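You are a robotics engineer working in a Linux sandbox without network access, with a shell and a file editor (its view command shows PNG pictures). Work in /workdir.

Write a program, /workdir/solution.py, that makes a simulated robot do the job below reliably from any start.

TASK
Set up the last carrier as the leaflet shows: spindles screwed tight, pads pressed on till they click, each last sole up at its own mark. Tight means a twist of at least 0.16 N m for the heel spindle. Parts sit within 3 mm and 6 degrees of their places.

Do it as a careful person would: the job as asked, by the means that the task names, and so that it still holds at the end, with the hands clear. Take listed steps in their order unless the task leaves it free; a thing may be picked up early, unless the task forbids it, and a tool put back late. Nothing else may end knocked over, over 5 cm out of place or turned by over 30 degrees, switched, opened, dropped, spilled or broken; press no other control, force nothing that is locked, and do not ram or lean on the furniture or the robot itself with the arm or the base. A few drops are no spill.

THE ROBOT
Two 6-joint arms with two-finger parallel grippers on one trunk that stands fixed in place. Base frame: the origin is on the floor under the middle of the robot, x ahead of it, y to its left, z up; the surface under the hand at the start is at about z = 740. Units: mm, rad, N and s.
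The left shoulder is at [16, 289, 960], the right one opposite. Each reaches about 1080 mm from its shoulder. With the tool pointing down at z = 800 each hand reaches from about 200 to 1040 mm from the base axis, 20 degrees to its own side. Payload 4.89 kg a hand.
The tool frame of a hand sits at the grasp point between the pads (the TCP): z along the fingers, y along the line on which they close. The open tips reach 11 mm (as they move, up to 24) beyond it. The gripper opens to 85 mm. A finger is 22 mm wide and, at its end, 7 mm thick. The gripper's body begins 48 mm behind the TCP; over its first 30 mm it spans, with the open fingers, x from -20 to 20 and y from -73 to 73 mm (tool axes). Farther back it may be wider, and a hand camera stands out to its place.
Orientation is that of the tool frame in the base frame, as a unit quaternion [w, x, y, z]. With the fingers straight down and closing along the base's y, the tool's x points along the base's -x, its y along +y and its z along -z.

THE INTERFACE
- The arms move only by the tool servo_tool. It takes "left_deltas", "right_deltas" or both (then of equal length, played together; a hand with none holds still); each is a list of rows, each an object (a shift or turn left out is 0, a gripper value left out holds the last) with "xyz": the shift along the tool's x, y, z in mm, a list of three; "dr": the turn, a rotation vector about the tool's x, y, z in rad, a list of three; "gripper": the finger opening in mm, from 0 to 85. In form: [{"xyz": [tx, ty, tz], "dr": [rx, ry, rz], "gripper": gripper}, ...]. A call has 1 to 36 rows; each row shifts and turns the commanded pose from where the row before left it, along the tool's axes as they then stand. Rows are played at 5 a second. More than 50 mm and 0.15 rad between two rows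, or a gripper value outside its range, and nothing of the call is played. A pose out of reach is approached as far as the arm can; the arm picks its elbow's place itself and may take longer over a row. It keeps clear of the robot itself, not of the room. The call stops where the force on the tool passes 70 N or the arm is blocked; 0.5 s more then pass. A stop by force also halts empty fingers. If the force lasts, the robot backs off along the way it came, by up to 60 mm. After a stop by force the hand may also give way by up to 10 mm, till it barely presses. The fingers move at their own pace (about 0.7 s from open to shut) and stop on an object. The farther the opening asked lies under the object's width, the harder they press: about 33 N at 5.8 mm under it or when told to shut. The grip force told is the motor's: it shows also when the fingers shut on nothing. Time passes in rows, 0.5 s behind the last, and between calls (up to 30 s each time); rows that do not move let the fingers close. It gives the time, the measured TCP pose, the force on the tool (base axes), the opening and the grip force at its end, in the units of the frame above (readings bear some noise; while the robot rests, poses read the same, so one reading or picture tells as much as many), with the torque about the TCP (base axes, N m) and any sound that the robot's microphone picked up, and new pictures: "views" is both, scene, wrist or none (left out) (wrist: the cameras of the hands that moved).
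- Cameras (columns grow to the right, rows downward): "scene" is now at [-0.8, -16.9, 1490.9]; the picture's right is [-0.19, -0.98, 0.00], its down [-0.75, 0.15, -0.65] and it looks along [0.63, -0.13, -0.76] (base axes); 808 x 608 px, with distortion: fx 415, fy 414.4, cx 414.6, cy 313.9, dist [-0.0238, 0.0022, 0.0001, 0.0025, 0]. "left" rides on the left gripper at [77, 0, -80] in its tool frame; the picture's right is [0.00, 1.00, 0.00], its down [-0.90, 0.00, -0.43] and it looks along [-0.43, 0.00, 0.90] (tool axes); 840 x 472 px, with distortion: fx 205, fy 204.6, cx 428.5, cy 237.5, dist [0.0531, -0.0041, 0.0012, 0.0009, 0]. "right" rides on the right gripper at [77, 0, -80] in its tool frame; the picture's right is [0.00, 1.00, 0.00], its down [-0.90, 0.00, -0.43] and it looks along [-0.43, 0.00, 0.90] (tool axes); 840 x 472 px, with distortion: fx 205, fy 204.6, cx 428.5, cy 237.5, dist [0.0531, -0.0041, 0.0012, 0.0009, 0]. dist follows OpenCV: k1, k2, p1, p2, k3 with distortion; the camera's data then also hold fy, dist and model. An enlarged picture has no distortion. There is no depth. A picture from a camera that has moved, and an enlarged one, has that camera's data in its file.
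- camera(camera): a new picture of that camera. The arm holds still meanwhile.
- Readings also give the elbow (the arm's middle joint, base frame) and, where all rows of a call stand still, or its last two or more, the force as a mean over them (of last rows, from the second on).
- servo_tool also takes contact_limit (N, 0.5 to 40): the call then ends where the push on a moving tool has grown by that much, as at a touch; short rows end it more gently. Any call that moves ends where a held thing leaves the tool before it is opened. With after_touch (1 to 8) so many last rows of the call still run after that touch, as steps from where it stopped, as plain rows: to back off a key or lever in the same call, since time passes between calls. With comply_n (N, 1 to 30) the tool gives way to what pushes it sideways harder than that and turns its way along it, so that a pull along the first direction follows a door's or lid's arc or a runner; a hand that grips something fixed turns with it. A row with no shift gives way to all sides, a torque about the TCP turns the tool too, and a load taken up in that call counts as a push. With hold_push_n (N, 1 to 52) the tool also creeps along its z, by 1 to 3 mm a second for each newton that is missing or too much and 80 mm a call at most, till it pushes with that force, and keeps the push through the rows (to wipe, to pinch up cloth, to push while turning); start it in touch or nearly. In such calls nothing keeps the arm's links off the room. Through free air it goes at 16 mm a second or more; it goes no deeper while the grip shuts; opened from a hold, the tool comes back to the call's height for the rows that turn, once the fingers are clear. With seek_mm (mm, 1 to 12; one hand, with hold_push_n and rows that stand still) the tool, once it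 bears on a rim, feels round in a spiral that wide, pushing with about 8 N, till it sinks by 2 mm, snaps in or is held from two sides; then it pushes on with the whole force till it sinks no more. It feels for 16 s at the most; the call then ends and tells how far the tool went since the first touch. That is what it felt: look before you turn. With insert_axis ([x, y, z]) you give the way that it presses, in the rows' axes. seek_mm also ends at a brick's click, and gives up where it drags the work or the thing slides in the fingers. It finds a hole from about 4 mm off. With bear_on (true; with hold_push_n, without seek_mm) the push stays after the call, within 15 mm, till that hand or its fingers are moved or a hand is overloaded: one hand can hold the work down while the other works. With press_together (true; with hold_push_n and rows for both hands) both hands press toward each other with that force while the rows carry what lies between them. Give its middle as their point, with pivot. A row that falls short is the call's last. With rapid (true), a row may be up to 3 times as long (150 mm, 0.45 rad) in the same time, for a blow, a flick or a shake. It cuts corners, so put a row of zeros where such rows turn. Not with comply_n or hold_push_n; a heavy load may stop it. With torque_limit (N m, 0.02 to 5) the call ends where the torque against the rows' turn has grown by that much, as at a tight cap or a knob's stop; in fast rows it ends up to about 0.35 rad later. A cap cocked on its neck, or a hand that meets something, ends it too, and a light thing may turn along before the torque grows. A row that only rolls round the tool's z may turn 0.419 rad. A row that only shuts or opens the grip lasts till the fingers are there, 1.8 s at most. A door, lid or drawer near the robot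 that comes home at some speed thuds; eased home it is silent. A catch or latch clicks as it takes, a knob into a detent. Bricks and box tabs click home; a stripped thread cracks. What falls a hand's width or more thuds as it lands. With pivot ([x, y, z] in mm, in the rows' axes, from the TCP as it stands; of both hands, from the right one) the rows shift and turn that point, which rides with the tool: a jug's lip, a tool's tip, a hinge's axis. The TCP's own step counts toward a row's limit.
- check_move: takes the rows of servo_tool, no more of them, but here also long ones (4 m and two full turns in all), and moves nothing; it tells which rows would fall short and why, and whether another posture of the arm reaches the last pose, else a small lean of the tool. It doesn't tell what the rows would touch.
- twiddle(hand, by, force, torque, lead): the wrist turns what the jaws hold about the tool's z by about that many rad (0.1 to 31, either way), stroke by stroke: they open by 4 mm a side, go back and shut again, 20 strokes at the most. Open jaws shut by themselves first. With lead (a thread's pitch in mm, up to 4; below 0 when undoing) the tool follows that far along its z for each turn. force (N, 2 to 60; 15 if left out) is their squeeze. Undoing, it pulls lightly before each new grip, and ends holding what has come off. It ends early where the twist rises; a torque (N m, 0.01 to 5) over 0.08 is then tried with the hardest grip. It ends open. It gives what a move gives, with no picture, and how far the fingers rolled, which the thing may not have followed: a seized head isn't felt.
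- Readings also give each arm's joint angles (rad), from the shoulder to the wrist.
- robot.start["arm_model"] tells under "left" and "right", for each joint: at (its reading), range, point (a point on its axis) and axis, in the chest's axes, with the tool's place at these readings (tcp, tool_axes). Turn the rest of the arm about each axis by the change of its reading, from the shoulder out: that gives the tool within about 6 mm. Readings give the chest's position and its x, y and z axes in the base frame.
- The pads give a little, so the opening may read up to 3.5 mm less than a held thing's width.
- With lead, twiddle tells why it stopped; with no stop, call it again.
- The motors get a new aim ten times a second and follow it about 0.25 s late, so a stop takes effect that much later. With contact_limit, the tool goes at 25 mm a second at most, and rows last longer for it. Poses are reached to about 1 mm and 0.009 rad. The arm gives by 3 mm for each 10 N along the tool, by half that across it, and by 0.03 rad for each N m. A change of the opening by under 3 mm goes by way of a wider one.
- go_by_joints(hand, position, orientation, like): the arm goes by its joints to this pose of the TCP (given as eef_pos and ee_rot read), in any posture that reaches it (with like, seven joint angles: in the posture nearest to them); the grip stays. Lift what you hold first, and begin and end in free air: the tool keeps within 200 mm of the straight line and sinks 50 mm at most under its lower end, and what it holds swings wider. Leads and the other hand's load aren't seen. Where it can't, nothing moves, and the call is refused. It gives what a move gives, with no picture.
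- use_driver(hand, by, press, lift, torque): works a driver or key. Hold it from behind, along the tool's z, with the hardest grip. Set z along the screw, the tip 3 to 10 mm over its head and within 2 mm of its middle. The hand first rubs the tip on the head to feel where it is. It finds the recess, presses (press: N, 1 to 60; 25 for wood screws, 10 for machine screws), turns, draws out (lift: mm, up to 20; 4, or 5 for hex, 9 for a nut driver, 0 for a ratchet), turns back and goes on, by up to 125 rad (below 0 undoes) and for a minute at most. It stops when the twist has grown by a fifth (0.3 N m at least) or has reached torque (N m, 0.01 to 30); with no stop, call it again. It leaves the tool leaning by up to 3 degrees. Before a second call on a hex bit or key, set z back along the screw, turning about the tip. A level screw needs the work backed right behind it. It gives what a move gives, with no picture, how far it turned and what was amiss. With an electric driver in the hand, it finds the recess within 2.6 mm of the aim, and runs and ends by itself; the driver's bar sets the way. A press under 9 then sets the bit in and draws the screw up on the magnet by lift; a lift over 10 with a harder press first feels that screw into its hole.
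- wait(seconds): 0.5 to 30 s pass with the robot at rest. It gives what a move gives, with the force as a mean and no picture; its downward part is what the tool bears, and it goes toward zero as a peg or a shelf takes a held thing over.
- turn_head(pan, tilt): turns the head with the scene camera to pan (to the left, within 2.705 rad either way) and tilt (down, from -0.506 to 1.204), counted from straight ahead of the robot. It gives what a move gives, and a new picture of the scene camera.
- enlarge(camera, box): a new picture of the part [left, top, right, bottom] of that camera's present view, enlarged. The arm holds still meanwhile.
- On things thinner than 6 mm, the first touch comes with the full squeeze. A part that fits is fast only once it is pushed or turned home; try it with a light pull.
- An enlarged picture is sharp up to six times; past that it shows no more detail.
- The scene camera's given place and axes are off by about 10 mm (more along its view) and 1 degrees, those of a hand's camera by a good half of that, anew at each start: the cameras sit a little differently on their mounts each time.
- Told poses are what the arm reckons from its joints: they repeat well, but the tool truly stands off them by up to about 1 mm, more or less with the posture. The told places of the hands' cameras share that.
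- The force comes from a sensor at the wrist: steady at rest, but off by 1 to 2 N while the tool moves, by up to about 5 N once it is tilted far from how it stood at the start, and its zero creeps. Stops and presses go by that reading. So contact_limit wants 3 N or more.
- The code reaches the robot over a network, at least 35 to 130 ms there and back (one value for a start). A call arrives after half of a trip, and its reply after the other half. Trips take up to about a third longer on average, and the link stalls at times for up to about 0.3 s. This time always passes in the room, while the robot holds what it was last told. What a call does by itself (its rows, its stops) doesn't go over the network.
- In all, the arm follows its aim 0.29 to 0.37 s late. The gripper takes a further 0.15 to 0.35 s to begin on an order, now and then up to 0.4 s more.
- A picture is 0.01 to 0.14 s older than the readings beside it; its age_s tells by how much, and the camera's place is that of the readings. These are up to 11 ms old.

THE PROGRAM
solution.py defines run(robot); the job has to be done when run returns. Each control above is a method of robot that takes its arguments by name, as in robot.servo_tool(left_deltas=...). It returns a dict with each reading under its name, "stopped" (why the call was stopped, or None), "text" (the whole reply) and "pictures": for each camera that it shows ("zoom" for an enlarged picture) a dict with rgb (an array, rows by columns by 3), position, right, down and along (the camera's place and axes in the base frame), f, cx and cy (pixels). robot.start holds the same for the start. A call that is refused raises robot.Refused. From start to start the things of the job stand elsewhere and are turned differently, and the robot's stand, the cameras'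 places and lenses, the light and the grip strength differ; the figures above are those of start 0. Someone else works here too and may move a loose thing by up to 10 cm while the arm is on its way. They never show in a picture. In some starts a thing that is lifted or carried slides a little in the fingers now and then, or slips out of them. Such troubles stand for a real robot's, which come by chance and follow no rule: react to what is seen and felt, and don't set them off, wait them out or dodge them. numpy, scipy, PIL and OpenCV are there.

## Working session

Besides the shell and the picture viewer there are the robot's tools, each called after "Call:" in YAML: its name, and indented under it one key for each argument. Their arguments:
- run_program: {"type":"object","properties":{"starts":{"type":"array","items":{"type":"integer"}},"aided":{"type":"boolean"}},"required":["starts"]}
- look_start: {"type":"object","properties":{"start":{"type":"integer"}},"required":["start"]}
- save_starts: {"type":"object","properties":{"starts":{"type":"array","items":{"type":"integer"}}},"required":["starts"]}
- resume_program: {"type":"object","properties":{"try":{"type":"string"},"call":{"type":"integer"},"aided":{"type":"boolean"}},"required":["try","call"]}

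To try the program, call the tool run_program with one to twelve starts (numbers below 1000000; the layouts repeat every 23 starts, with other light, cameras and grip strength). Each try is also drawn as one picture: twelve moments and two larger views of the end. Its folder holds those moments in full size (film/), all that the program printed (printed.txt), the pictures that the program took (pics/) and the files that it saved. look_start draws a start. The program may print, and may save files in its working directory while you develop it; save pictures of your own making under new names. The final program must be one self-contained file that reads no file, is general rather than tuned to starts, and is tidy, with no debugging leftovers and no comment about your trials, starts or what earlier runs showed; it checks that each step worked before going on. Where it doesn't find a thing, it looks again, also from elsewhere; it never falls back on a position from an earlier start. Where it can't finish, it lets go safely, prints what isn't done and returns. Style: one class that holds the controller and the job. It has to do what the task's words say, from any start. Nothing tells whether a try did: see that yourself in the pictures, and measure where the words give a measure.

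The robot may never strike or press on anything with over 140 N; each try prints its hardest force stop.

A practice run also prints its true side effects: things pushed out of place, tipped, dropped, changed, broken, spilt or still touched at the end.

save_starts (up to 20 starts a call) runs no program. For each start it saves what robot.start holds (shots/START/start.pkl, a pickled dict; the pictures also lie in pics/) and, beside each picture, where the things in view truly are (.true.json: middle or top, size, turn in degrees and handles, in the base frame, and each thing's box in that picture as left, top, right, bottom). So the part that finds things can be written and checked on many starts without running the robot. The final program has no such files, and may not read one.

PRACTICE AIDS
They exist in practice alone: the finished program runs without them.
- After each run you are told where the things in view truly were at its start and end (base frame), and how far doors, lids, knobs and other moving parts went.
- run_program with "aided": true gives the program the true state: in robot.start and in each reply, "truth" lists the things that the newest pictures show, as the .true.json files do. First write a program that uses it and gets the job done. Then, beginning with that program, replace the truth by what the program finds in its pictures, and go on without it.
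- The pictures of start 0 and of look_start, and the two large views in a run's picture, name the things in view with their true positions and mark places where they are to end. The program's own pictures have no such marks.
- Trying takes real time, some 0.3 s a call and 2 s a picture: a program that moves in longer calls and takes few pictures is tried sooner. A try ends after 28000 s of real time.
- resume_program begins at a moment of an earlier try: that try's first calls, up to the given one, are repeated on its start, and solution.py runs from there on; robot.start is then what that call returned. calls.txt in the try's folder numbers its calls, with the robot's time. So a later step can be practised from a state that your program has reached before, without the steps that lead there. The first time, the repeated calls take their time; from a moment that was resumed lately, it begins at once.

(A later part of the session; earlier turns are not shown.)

Call:
run_program:
  starts: [83,84,85,86,87,88,89,90,91,93]
  aided: false

```text
start 83: the program ran to its end; ended at 1737 s after 900 calls; force stops 0; side effects: none; picture: runs/040_start83/film.png
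truly, at the start (base frame, mm): carrier plate middle [536.0, 490.0, 763.0], turned -90.0 degrees; toe post middle [354.0, 230.0, 799.0], turned -90.0 degrees; left-foot yellow last middle [541.0, 770.0, 779.0], turned -8.0 degrees; toe post middle [354.0, 170.0, 799.0], turned -90.0 degrees; right-foot yellow last middle [541.0, 80.0, 779.0], turned 8.0 degrees; toe post middle [354.0, 110.0, 799.0], turned -90.0 degrees; left-foot blue last middle [541.0, 900.0, 779.0], turned -8.0 degrees; toe post middle [354.0, 50.0, 799.0], turned -90.0 degrees; right-foot blue last middle [541.0, 210.0, 779.0], turned 8.0 degrees; lot tag middle [354.0, 490.0, 774.0], turned -90.0 degrees; heel spindle middle [354.0, 930.0, 800.0], turned -90.0 degrees; toe pad middle [382.0, 704.0, 757.0], turned -101.0 degrees; heel spindle middle [354.0, 870.0, 800.0], turned -90.0 degrees; toe pad middle [329.0, 614.0, 757.0], turned 140.0 degrees; heel spindle middle [354.0, 810.0, 800.0], turned -90.0 degrees; toe pad middle [391.0, 341.0, 757.0], turned 170.0 degrees
truly, at the end (base frame, mm): carrier plate middle [536.0, 490.0, 763.0], turned -90.0 degrees; toe post middle [613.0, 334.0, 791.0], turned -75.0 degrees; left-foot yellow last middle [551.0, 648.0, 840.0], turned 0.0 degrees; toe post middle [614.0, 438.0, 791.0], turned -60.0 degrees; right-foot yellow last middle [551.0, 542.0, 840.0], turned 0.0 degrees; toe post middle [614.0, 542.0, 791.0], turned -30.0 degrees; left-foot blue last middle [554.0, 439.0, 840.0], turned 0.0 degrees; toe post middle [614.0, 646.0, 791.0], turned -30.0 degrees; right-foot blue last middle [554.0, 334.0, 840.0], turned 0.0 degrees; lot tag middle [437.0, 490.0, 788.0], turned -90.0 degrees; heel spindle middle [484.0, 646.0, 792.0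], turned 17.0 degrees; toe pad middle [614.0, 646.0, 832.0], turned -131.0 degrees; heel spindle middle [483.0, 334.0, 792.0], turned -143.0 degrees; toe pad middle [615.0, 438.0, 832.0], turned 95.0 degrees; heel spindle middle [483.0, 542.0, 792.0], turned -116.0 degrees; toe pad middle [614.0, 542.0, 832.0], turned -175.0 degrees
The carrier is set up.

start 84: the program ran to its end; ended at 1681 s after 864 calls; force stops 0; side effects: none; picture: runs/040_start84/film.png
truly, at the start (base frame, mm): carrier plate middle [536.0, 540.0, 763.0], turned -90.0 degrees; toe post middle [354.0, 280.0, 799.0], turned -90.0 degrees; left-foot yellow last middle [541.0, 820.0, 779.0], turned -8.0 degrees; toe post middle [354.0, 220.0, 799.0], turned -90.0 degrees; right-foot yellow last middle [541.0, 130.0, 779.0], turned 8.0 degrees; toe post middle [354.0, 160.0, 799.0], turned -90.0 degrees; left-foot blue last middle [541.0, 950.0, 779.0], turned -8.0 degrees; toe post middle [354.0, 100.0, 799.0], turned -90.0 degrees; right-foot blue last middle [541.0, 260.0, 779.0], turned 8.0 degrees; lot tag middle [354.0, 540.0, 774.0], turned -90.0 degrees; heel spindle middle [354.0, 980.0, 800.0], turned -90.0 degrees; toe pad middle [312.0, 720.0, 754.0], turned 103.0 degrees; heel spindle middle [354.0, 920.0, 800.0], turned -90.0 degrees; toe pad middle [312.0, 621.0, 754.0], turned -27.0 degrees; heel spindle middle [354.0, 860.0, 800.0], turned -90.0 degrees; toe pad middle [324.0, 434.0, 757.0], turned 85.0 degrees
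truly, at the end (base frame, mm): carrier plate middle [535.0, 539.0, 763.0], turned -90.0 degrees; toe post middle [614.0, 383.0, 791.0], turned -76.0 degrees; left-foot yellow last middle [550.0, 696.0, 840.0], turned 0.0 degrees; toe post middle [614.0, 487.0, 791.0], turned -60.0 degrees; right-foot yellow last middle [551.0, 591.0, 840.0], turned 0.0 degrees; toe post middle [613.0, 591.0, 791.0], turned -45.0 degrees; left-foot blue last middle [554.0, 488.0, 840.0], turned 0.0 degrees; right-foot blue last middle [555.0, 383.0, 840.0], turned 1.0 degrees; lot tag middle [437.0, 538.0, 788.0], turned -90.0 degrees; heel spindle middle [483.0, 695.0, 792.0], turned 22.0 degrees; toe pad middle [613.0, 591.0, 832.0], turned 16.0 degrees; heel spindle middle [483.0, 383.0, 792.0], turned -129.0 degrees; toe pad middle [614.0, 383.0, 832.0], turned -145.0 degrees; heel spindle middle [483.0, 591.0, 792.0], turned -72.0 degrees; toe pad middle [614.0, 487.0, 832.0], turned 70.0 degrees; heel spindle middle [483.0, 487.0, 792.0], turned 66.0 degrees
The carrier is set up.

start 85: the program ran to its end; ended at 1535 s after 812 calls; force stops 0; side effects: none; picture: runs/040_start85/film.png
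truly, at the start (base frame, mm): carrier plate middle [761.0, -139.0, 763.0], turned -135.0 degrees; toe post middle [448.0, -194.0, 799.0], turned -135.0 degrees; left-foot yellow last middle [963.0, 56.0, 779.0], turned -53.0 degrees; toe post middle [406.0, -236.0, 799.0], turned -135.0 degrees; right-foot yellow last middle [474.0, -432.0, 779.0], turned -37.0 degrees; toe post middle [363.0, -279.0, 799.0], turned -135.0 degrees; left-foot blue last middle [1054.0, 148.0, 779.0], turned -53.0 degrees; toe post middle [321.0, -321.0, 799.0], turned -135.0 degrees; right-foot blue last middle [566.0, -340.0, 779.0], turned -37.0 degrees; lot tag middle [632.0, -10.0, 774.0], turned -135.0 degrees; heel spindle middle [943.0, 301.0, 800.0], turned -135.0 degrees; toe pad middle [678.0, 73.0, 757.0], turned 128.0 degrees; heel spindle middle [901.0, 259.0, 800.0], turned -135.0 degrees; toe pad middle [631.0, 46.0, 755.0], turned -127.0 degrees; heel spindle middle [858.0, 216.0, 800.0], turned -135.0 degrees; toe pad middle [596.0, -93.0, 757.0], turned -33.0 degrees
truly, at the end (base frame, mm): carrier plate middle [761.0, -139.0, 763.0], turned -135.0 degrees; toe post middle [927.0, -84.0, 791.0], turned 165.0 degrees; left-foot yellow last middle [882.0, -40.0, 840.0], turned -45.0 degrees; toe post middle [853.0, -158.0, 791.0], turned -135.0 degrees; right-foot yellow last middle [808.0, -114.0, 840.0], turned -45.0 degrees; toe post middle [780.0, -231.0, 791.0], turned -135.0 degrees; left-foot blue last middle [739.0, -188.0, 840.0], turned -45.0 degrees; toe post middle [707.0, -305.0, 791.0], turned -135.0 degrees; right-foot blue last middle [664.0, -263.0, 840.0], turned -45.0 degrees; lot tag middle [692.0, -69.0, 788.0], turned -135.0 degrees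; heel spindle middle [614.0, -213.0, 792.0], turned -170.0 degrees; toe pad middle [927.0, -84.0, 832.0], turned 113.0 degrees; heel spindle middle [687.0, -139.0, 792.0], turned -112.0 degrees; toe pad middle [707.0, -305.0, 832.0], turned -171.0 degrees; heel spindle middle [834.0, 8.0, 792.0], turned -64.0 degrees; toe pad middle [780.0, -231.0, 832.0], turned -47.0 degrees
The carrier is set up.

start 86: the program ran to its end; ended at 1594 s after 818 calls; force stops 0; side effects: none; picture: runs/040_start86/film.png
truly, at the start (base frame, mm): carrier plate middle [761.0, -68.0, 763.0], turned -135.0 degrees; toe post middle [448.0, -123.0, 799.0], turned -135.0 degrees; left-foot yellow last middle [963.0, 127.0, 779.0], turned -53.0 degrees; toe post middle [406.0, -166.0, 799.0], turned -135.0 degrees; right-foot yellow last middle [474.0, -362.0, 779.0], turned -37.0 degrees; toe post middle [363.0, -208.0, 799.0], turned -135.0 degrees; left-foot blue last middle [1054.0, 218.0, 779.0], turned -53.0 degrees; toe post middle [321.0, -250.0, 799.0], turned -135.0 degrees; right-foot blue last middle [566.0, -269.0, 779.0], turned -37.0 degrees; lot tag middle [632.0, 61.0, 774.0], turned -135.0 degrees; heel spindle middle [943.0, 372.0, 800.0], turned -135.0 degrees; toe pad middle [711.0, 164.0, 757.0], turned 45.0 degrees; heel spindle middle [901.0, 329.0, 800.0], turned -135.0 degrees; toe pad middle [687.0, 121.0, 757.0], turned 150.0 degrees; heel spindle middle [858.0, 287.0, 800.0], turned -135.0 degrees; toe pad middle [561.0, 1.0, 757.0], turned 14.0 degrees
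truly, at the end (base frame, mm): carrier plate middle [760.0, -68.0, 763.0], turned -135.0 degrees; left-foot yellow last middle [881.0, 31.0, 840.0], turned -46.0 degrees; toe post middle [853.0, -87.0, 791.0], turned -135.0 degrees; right-foot yellow last middle [808.0, -43.0, 840.0], turned -44.0 degrees; toe post middle [780.0, -161.0, 791.0], turned -135.0 degrees; left-foot blue last middle [738.0, -118.0, 840.0], turned -45.0 degrees; toe post middle [706.0, -235.0, 791.0], turned -136.0 degrees; right-foot blue last middle [664.0, -192.0, 840.0], turned -45.0 degrees; lot tag middle [691.0, 2.0, 788.0], turned -135.0 degrees; heel spindle middle [760.0, 6.0, 792.0], turned -56.0 degrees; toe pad middle [853.0, -87.0, 832.0], turned 27.0 degrees; heel spindle middle [613.0, -142.0, 792.0], turned -160.0 degrees; toe pad middle [926.0, -14.0, 832.0], turned 120.0 degrees; heel spindle middle [833.0, 79.0, 792.0], turned -62.0 degrees; toe pad middle [780.0, -161.0, 832.0], turned 0.0 degrees; heel spindle middle [686.0, -68.0, 792.0], turned -159.0 degrees
The carrier is set up.

start 87: the program ran to its end; ended at 1529 s after 781 calls; force stops 0; side effects: none; picture: runs/040_start87/film.png
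truly, at the start (base frame, mm): carrier plate middle [700.0, -71.0, 763.0], turned -135.0 degrees; toe post middle [387.0, -126.0, 799.0], turned -135.0 degrees; left-foot yellow last middle [901.0, 124.0, 779.0], turned -53.0 degrees; toe post middle [345.0, -168.0, 799.0], turned -135.0 degrees; right-foot yellow last middle [413.0, -364.0, 779.0], turned -37.0 degrees; toe post middle [302.0, -211.0, 799.0], turned -135.0 degrees; left-foot blue last middle [993.0, 216.0, 779.0], turned -53.0 degrees; toe post middle [260.0, -253.0, 799.0], turned -135.0 degrees; right-foot blue last middle [505.0, -272.0, 779.0], turned -37.0 degrees; lot tag middle [571.0, 58.0, 774.0], turned -135.0 degrees; heel spindle middle [882.0, 369.0, 800.0], turned -135.0 degrees; toe pad middle [678.0, 225.0, 754.0], turned -7.0 degrees; heel spindle middle [839.0, 327.0, 800.0], turned -135.0 degrees; toe pad middle [636.0, 160.0, 757.0], turned 47.0 degrees; heel spindle middle [797.0, 284.0, 800.0], turned -135.0 degrees; toe pad middle [500.0, 6.0, 757.0], turned -47.0 degrees
truly, at the end (base frame, mm): carrier plate middle [699.0, -71.0, 763.0], turned -135.0 degrees; toe post middle [718.0, -163.0, 791.0], turned -121.0 degrees; left-foot yellow last middle [821.0, 29.0, 840.0], turned -45.0 degrees; toe post middle [644.0, -236.0, 791.0], turned -119.0 degrees; right-foot yellow last middle [747.0, -45.0, 840.0], turned -45.0 degrees; toe post middle [792.0, -90.0, 791.0], turned -105.0 degrees; left-foot blue last middle [676.0, -121.0, 840.0], turned -45.0 degrees; toe post middle [864.0, -16.0, 791.0], turned -90.0 degrees; right-foot blue last middle [602.0, -194.0, 840.0], turned -44.0 degrees; lot tag middle [629.0, -1.0, 788.0], turned -135.0 degrees; heel spindle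 middle [772.0, 77.0, 792.0], turned -37.0 degrees; toe pad middle [644.0, -236.0, 832.0], turned -145.0 degrees; heel spindle middle [699.0, 3.0, 792.0], turned 175.0 degrees; toe pad middle [792.0, -90.0, 832.0], turned 32.0 degrees; heel spindle middle [552.0, -144.0, 792.0], turned -158.0 degrees; toe pad middle [718.0, -163.0, 832.0], turned -47.0 degrees
The carrier is set up.

start 88: the program ran to its end; ended at 1709 s after 871 calls; force stops 0; side effects: none; picture: runs/040_start88/film.png
truly, at the start (base frame, mm): carrier plate middle [797.0, -33.0, 763.0], turned -135.0 degrees; toe post middle [484.0, -88.0, 799.0], turned -135.0 degrees; left-foot yellow last middle [998.0, 162.0, 779.0], turned -53.0 degrees; toe post middle [441.0, -130.0, 799.0], turned -135.0 degrees; right-foot yellow last middle [509.0, -326.0, 779.0], turned -37.0 degrees; toe post middle [399.0, -173.0, 799.0], turned -135.0 degrees; left-foot blue last middle [1090.0, 254.0, 779.0], turned -53.0 degrees; toe post middle [356.0, -215.0, 799.0], turned -135.0 degrees; right-foot blue last middle [602.0, -234.0, 779.0], turned -37.0 degrees; lot tag middle [668.0, 96.0, 774.0], turned -135.0 degrees; heel spindle middle [979.0, 407.0, 800.0], turned -135.0 degrees; toe pad middle [781.0, 256.0, 757.0], turned -110.0 degrees; heel spindle middle [936.0, 365.0, 800.0], turned -135.0 degrees; toe pad middle [786.0, 155.0, 757.0], turned -70.0 degrees; heel spindle middle [894.0, 322.0, 800.0], turned -135.0 degrees; toe pad middle [636.0, 11.0, 757.0], turned -162.0 degrees
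truly, at the end (base frame, mm): carrier plate middle [796.0, -33.0, 763.0], turned -135.0 degrees; toe post middle [963.0, 22.0, 791.0], turned 135.0 degrees; left-foot yellow last middle [918.0, 67.0, 840.0], turned -45.0 degrees; toe post middle [889.0, -51.0, 791.0], turned -135.0 degrees; right-foot yellow last middle [844.0, -7.0, 840.0], turned -44.0 degrees; toe post middle [815.0, -126.0, 791.0], turned -134.0 degrees; left-foot blue last middle [773.0, -83.0, 840.0], turned -45.0 degrees; toe post middle [741.0, -198.0, 791.0], turned -141.0 degrees; right-foot blue last middle [699.0, -157.0, 840.0], turned -45.0 degrees; lot tag middle [728.0, 37.0, 788.0], turned -135.0 degrees; heel spindle middle [649.0, -106.0, 792.0], turned -155.0 degrees; toe pad middle [741.0, -198.0, 832.0], turned -140.0 degrees; heel spindle middle [796.0, 41.0, 792.0], turned -38.0 degrees; toe pad middle [815.0, -126.0, 832.0], turned -84.0 degrees; heel spindle middle [722.0, -32.0, 792.0], turned -52.0 degrees; toe pad middle [889.0, -51.0, 832.0], turned -162.0 degrees
The carrier is set up.

start 89: the program ran to its end; ended at 1647 s after 870 calls; force stops 0; side effects: none; picture: runs/040_start89/film.png
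truly, at the start (base frame, mm): carrier plate middle [797.0, -33.0, 763.0], turned -135.0 degrees; toe post middle [484.0, -88.0, 799.0], turned -135.0 degrees; left-foot yellow last middle [998.0, 162.0, 779.0], turned -53.0 degrees; toe post middle [441.0, -130.0, 799.0], turned -135.0 degrees; right-foot yellow last middle [509.0, -326.0, 779.0], turned -37.0 degrees; toe post middle [399.0, -173.0, 799.0], turned -135.0 degrees; left-foot blue last middle [1090.0, 254.0, 779.0], turned -53.0 degrees; toe post middle [356.0, -215.0, 799.0], turned -135.0 degrees; right-foot blue last middle [602.0, -234.0, 779.0], turned -37.0 degrees; lot tag middle [668.0, 96.0, 774.0], turned -135.0 degrees; heel spindle middle [979.0, 407.0, 800.0], turned -135.0 degrees; toe pad middle [795.0, 223.0, 757.0], turned -135.0 degrees; heel spindle middle [936.0, 365.0, 800.0], turned -135.0 degrees; toe pad middle [725.0, 186.0, 757.0], turned -40.0 degrees; heel spindle middle [894.0, 322.0, 800.0], turned -135.0 degrees; toe pad middle [580.0, -24.0, 757.0], turned 110.0 degrees
truly, at the end (base frame, mm): carrier plate middle [796.0, -33.0, 763.0], turned -135.0 degrees; toe post middle [889.0, -51.0, 791.0], turned -150.0 degrees; left-foot yellow last middle [918.0, 67.0, 840.0], turned -45.0 degrees; toe post middle [815.0, -124.0, 791.0], turned -150.0 degrees; right-foot yellow last middle [844.0, -7.0, 840.0], turned -45.0 degrees; toe post middle [741.0, -198.0, 791.0], turned -151.0 degrees; left-foot blue last middle [773.0, -82.0, 840.0], turned -45.0 degrees; right-foot blue last middle [700.0, -156.0, 840.0], turned -45.0 degrees; lot tag middle [727.0, 38.0, 788.0], turned -135.0 degrees; heel spindle middle [649.0, -106.0, 792.0], turned -161.0 degrees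; toe pad middle [963.0, 22.0, 832.0], turned 87.0 degrees; heel spindle middle [796.0, 41.0, 792.0], turned -97.0 degrees; toe pad middle [815.0, -124.0, 832.0], turned -55.0 degrees; heel spindle middle [722.0, -32.0, 792.0], turned -174.0 degrees; toe pad middle [889.0, -51.0, 832.0], turned 95.0 degrees; heel spindle middle [870.0, 115.0, 792.0], turned -123.0 degrees
The carrier is set up.

start 90: the program ran to its end; ended at 2654 s after 1401 calls; force stops 0; side effects: none; picture: runs/040_start90/film.png
truly, at the start (base frame, mm): carrier plate middle [538.0, 536.0, 763.0], turned -89.0 degrees; toe post middle [359.0, 273.0, 799.0], turned -89.0 degrees; left-foot yellow last middle [539.0, 816.0, 779.0], turned -7.0 degrees; toe post middle [360.0, 213.0, 799.0], turned -89.0 degrees; right-foot yellow last middle [548.0, 125.0, 779.0], turned 9.0 degrees; toe post middle [361.0, 153.0, 799.0], turned -89.0 degrees; left-foot blue last middle [537.0, 946.0, 779.0], turned -7.0 degrees; toe post middle [362.0, 93.0, 799.0], turned -89.0 degrees; right-foot blue last middle [546.0, 256.0, 779.0], turned 9.0 degrees; lot tag middle [356.0, 533.0, 774.0], turned -89.0 degrees; heel spindle middle [350.0, 973.0, 800.0], turned -89.0 degrees; toe pad middle [353.0, 713.0, 757.0], turned -89.0 degrees; heel spindle middle [351.0, 913.0, 800.0], turned -89.0 degrees; toe pad middle [391.0, 559.0, 757.0], turned -69.0 degrees; heel spindle middle [352.0, 853.0, 800.0], turned -89.0 degrees; toe pad middle [355.0, 479.0, 757.0], turned -100.0 degrees
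truly, at the end (base frame, mm): carrier plate middle [538.0, 535.0, 763.0], turned -89.0 degrees; toe post middle [618.0, 381.0, 791.0], turned -74.0 degrees; left-foot yellow last middle [551.0, 692.0, 840.0], turned 1.0 degrees; toe post middle [616.0, 484.0, 791.0], turned -59.0 degrees; right-foot yellow last middle [552.0, 587.0, 840.0], turned 1.0 degrees; toe post middle [615.0, 588.0, 791.0], turned -45.0 degrees; left-foot blue last middle [557.0, 484.0, 840.0], turned 1.0 degrees; right-foot blue last middle [558.0, 380.0, 840.0], turned 1.0 degrees; lot tag middle [439.0, 534.0, 788.0], turned -89.0 degrees; heel spindle middle [487.0, 379.0, 792.0], turned -144.0 degrees; toe pad middle [614.0, 693.0, 832.0], turned -119.0 degrees; heel spindle middle [485.0, 587.0, 792.0], turned 141.0 degrees; toe pad middle [615.0, 588.0, 832.0], turned -84.0 degrees; heel spindle middle [486.0, 483.0, 792.0], turned -127.0 degrees; toe pad middle [618.0, 381.0, 832.0], turned -118.0 degrees; heel spindle middle [483.0, 691.0, 792.0], turned 25.0 degrees
The carrier is set up.

start 91: the program ran to its end; ended at 1652 s after 878 calls; force stops 0; side effects: none; picture: runs/040_start91/film.png
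truly, at the start (base frame, mm): carrier plate middle [834.0, -8.0, 763.0], turned -135.0 degrees; toe post middle [522.0, -65.0, 799.0], turned -135.0 degrees; left-foot yellow last middle [1034.0, 188.0, 779.0], turned -53.0 degrees; toe post middle [479.0, -107.0, 799.0], turned -135.0 degrees; right-foot yellow last middle [549.0, -303.0, 779.0], turned -37.0 degrees; toe post middle [437.0, -150.0, 799.0], turned -135.0 degrees; left-foot blue last middle [1125.0, 281.0, 779.0], turned -52.0 degrees; toe post middle [395.0, -193.0, 799.0], turned -135.0 degrees; right-foot blue last middle [640.0, -210.0, 779.0], turned -37.0 degrees; lot tag middle [704.0, 120.0, 774.0], turned -135.0 degrees; heel spindle middle [1014.0, 433.0, 800.0], turned -135.0 degrees; toe pad middle [850.0, 279.0, 757.0], turned 59.0 degrees; heel spindle middle [971.0, 391.0, 800.0], turned -135.0 degrees; toe pad middle [740.0, 175.0, 757.0], turned -21.0 degrees; heel spindle middle [929.0, 348.0, 800.0], turned -135.0 degrees; toe pad middle [643.0, 61.0, 757.0], turned -130.0 degrees
truly, at the end (base frame, mm): carrier plate middle [833.0, -8.0, 763.0], turned -135.0 degrees; toe post middle [926.0, -26.0, 791.0], turned -149.0 degrees; left-foot yellow last middle [953.0, 93.0, 840.0], turned -45.0 degrees; toe post middle [853.0, -100.0, 791.0], turned -150.0 degrees; right-foot yellow last middle [880.0, 18.0, 840.0], turned -45.0 degrees; toe post middle [780.0, -174.0, 791.0], turned -150.0 degrees; left-foot blue last middle [810.0, -58.0, 840.0], turned -45.0 degrees; toe post middle [999.0, 48.0, 791.0], turned 121.0 degrees; right-foot blue last middle [736.0, -133.0, 840.0], turned -45.0 degrees; lot tag middle [763.0, 62.0, 788.0], turned -135.0 degrees; heel spindle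 middle [686.0, -82.0, 792.0], turned -174.0 degrees; toe pad middle [780.0, -174.0, 832.0], turned 29.0 degrees; heel spindle middle [759.0, -8.0, 792.0], turned 127.0 degrees; toe pad middle [853.0, -100.0, 832.0], turned -36.0 degrees; heel spindle middle [832.0, 66.0, 792.0], turned 99.0 degrees; toe pad middle [999.0, 48.0, 832.0], turned -130.0 degrees
The carrier is set up.

start 93: the program ran to its end; ended at 1703 s after 871 calls; force stops 0; side effects: none; picture: runs/040_start93/film.png
truly, at the start (base frame, mm): carrier plate middle [797.0, -33.0, 763.0], turned -135.0 degrees; toe post middle [484.0, -88.0, 799.0], turned -135.0 degrees; left-foot yellow last middle [998.0, 162.0, 779.0], turned -53.0 degrees; toe post middle [441.0, -130.0, 799.0], turned -135.0 degrees; right-foot yellow last middle [509.0, -326.0, 779.0], turned -37.0 degrees; toe post middle [399.0, -173.0, 799.0], turned -135.0 degrees; left-foot blue last middle [1090.0, 254.0, 779.0], turned -53.0 degrees; toe post middle [356.0, -215.0, 799.0], turned -135.0 degrees; right-foot blue last middle [602.0, -234.0, 779.0], turned -37.0 degrees; lot tag middle [668.0, 96.0, 774.0], turned -135.0 degrees; heel spindle middle [979.0, 407.0, 800.0], turned -135.0 degrees; toe pad middle [810.0, 242.0, 757.0], turned 56.0 degrees; heel spindle middle [936.0, 365.0, 800.0], turned -135.0 degrees; toe pad middle [737.0, 106.0, 757.0], turned -18.0 degrees; heel spindle middle [894.0, 322.0, 800.0], turned -135.0 degrees; toe pad middle [633.0, 51.0, 757.0], turned 104.0 degrees
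truly, at the end (base frame, mm): carrier plate middle [796.0, -33.0, 763.0], turned -135.0 degrees; toe post middle [889.0, -52.0, 791.0], turned -149.0 degrees; left-foot yellow last middle [919.0, 67.0, 840.0], turned -45.0 degrees; toe post middle [815.0, -125.0, 791.0], turned -151.0 degrees; right-foot yellow last middle [844.0, -8.0, 840.0], turned -45.0 degrees; toe post middle [742.0, -199.0, 791.0], turned -150.0 degrees; left-foot blue last middle [773.0, -83.0, 840.0], turned -45.0 degrees; right-foot blue last middle [699.0, -158.0, 840.0], turned -45.0 degrees; lot tag middle [727.0, 37.0, 788.0], turned -135.0 degrees; heel spindle middle [649.0, -107.0, 792.0], turned -171.0 degrees; toe pad middle [742.0, -199.0, 832.0], turned -4.0 degrees; heel spindle middle [796.0, 41.0, 792.0], turned -108.0 degrees; toe pad middle [963.0, 22.0, 832.0], turned -18.0 degrees; heel spindle middle [870.0, 114.0, 792.0], turned -57.0 degrees; toe pad middle [889.0, -52.0, 832.0], turned 90.0 degrees; heel spindle middle [723.0, -33.0, 792.0], turned -73.0 degrees
The carrier is set up.
```

```bash
cd /workdir; ls runs/040_start90 runs/040_start90/film; python3 -c "
from PIL import Image
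print(Image.open('runs/040_start90/film.png').size)"; head -5 runs/040_start90/calls.txt; for s in 83 84 85 86 87 88 89 90 91 93; do echo -n "$s: "; cut -d' ' -f4- runs/040_start$s/calls.txt | sed -E 's/[0-9.]+//g' | sort | uniq -c | sort -rn | tr -s ' ' | cut -c1-90 | tr '\n' ';'; echo; done
```

```text
runs/040_start90:
calls.txt
film
film.png
pics
printed.txt
solution.py

runs/040_start90/film:
00_0s.png
01_59s.png
02_165s.png
03_263s.png
04_414s.png
05_641s.png
06_983s.png
07_1214s.png
08_1494s.png
09_1837s.png
10_2267s.png
11_2654s.png
(1280, 1000)
1 1.4 s servo_tool
2 1.6 s check_move
3 4.6 s servo_tool
4 6.4 s servo_tool
5 6.5 s check_move
83:  705 servo_tool; 100 check_move; 95 enlarge;
84:  656 servo_tool; 108 check_move; 100 enlarge;
85:  613 servo_tool; 103 check_move; 96 enlarge;
86:  617 servo_tool; 104 check_move; 97 enlarge;
87:  591 servo_tool; 98 check_move; 92 enlarge;
88:  646 servo_tool; 119 check_move; 106 enlarge;
89:  644 servo_tool; 121 check_move; 105 enlarge;
90:  1058 servo_tool; 191 check_move; 152 enlarge;
91:  665 servo_tool; 112 check_move; 101 enlarge;
93:  656 servo_tool; 114 check_move; 101 enlarge;
```

View /workdir/runs/040_start90/film.png

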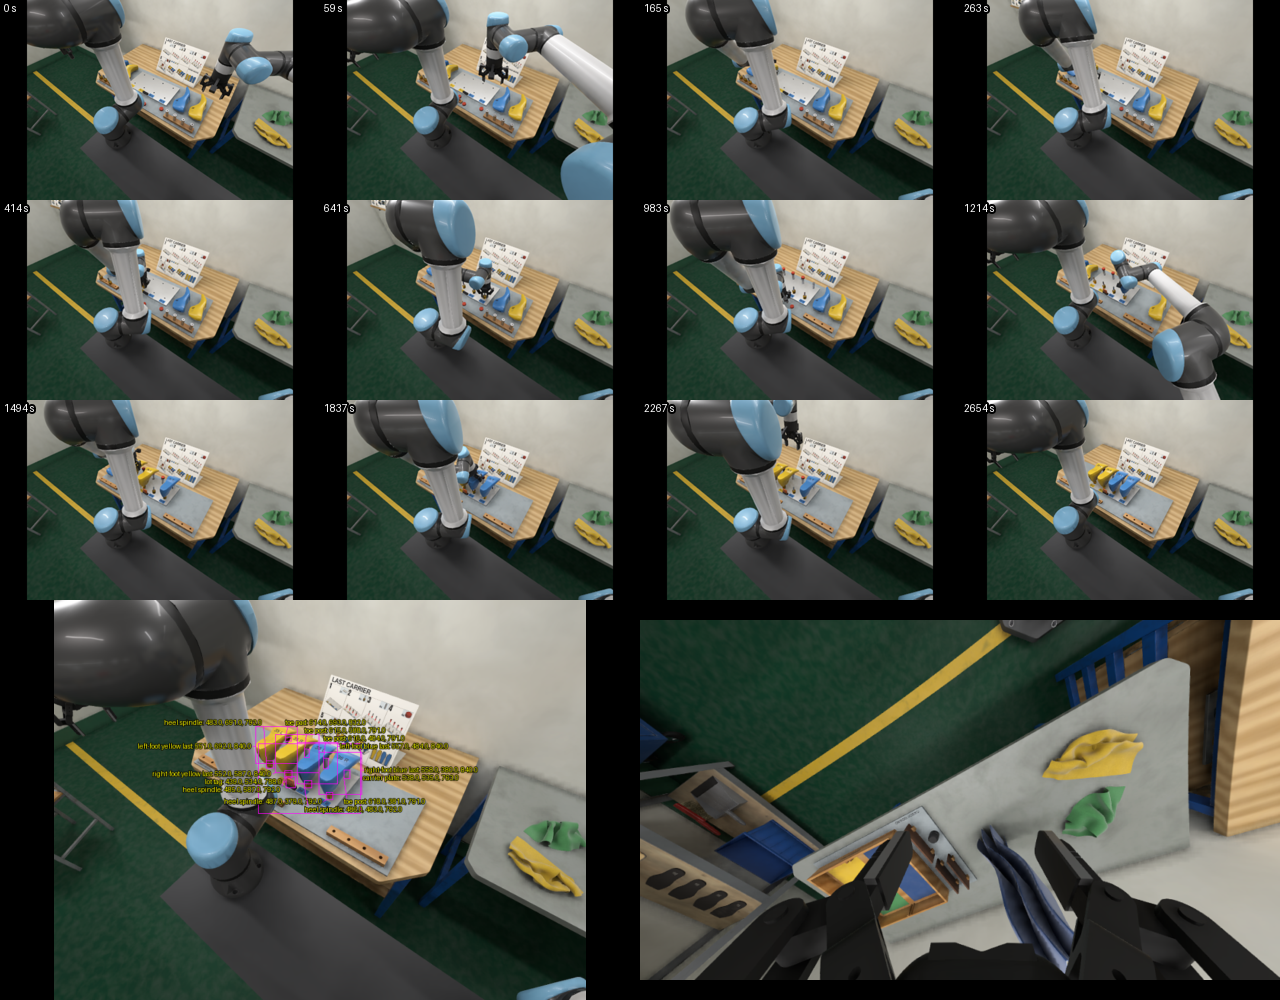

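```bash
cd /workdir && python3 - <<'E'
import glob,cv2,numpy as np,re
def sheet(files,labels,cols,w,out):
    ims=[]
    for f,l in zip(files,labels):
        im=cv2.imread(f); im=cv2.resize(im,(w,int(w*0.5625)),interpolation=cv2.INTER_AREA); cv2.putText(im,l,(3,14),0,0.5,(0,0,255),2); ims.append(im)
    while len(ims)%cols: ims.append(np.zeros_like(ims[0]))
    cv2.imwrite(out,np.vstack([np.hstack(ims[i:i+cols]) for i in range(0,len(ims),cols)]))
def pics(s):
    fs=sorted(glob.glob(f'runs/040_start{s}/pics/*_zoom.png'),key=lambda f:int(f.split('/')[-1].split('_')[0]))
    ts=[l.split()[1] for l in open(f'runs/040_start{s}/calls.txt') if 'enlarge' in l]
    return fs,ts
fs,ts=pics(90); print(len(fs),len(ts))
sel=[(f,t) for f,t in zip(fs,ts) if float(t)>1480]; print(len(sel))
sheet([f for f,_ in sel],[t for _,t in sel],8,240,'pics/s90.png')
F=[];L=[]
for s in (83,84,85,86,87,88,89,90,91,93):
    fs,ts=pics(s); F+=fs[-4:]; L+=[f'{s} {t}' for t in ts[-4:]]
sheet(F[:20],L[:20],4,460,'pics/endA.png'); sheet(F[20:],L[20:],4,460,'pics/endB.png')
E
```

```text
152 152
61
```

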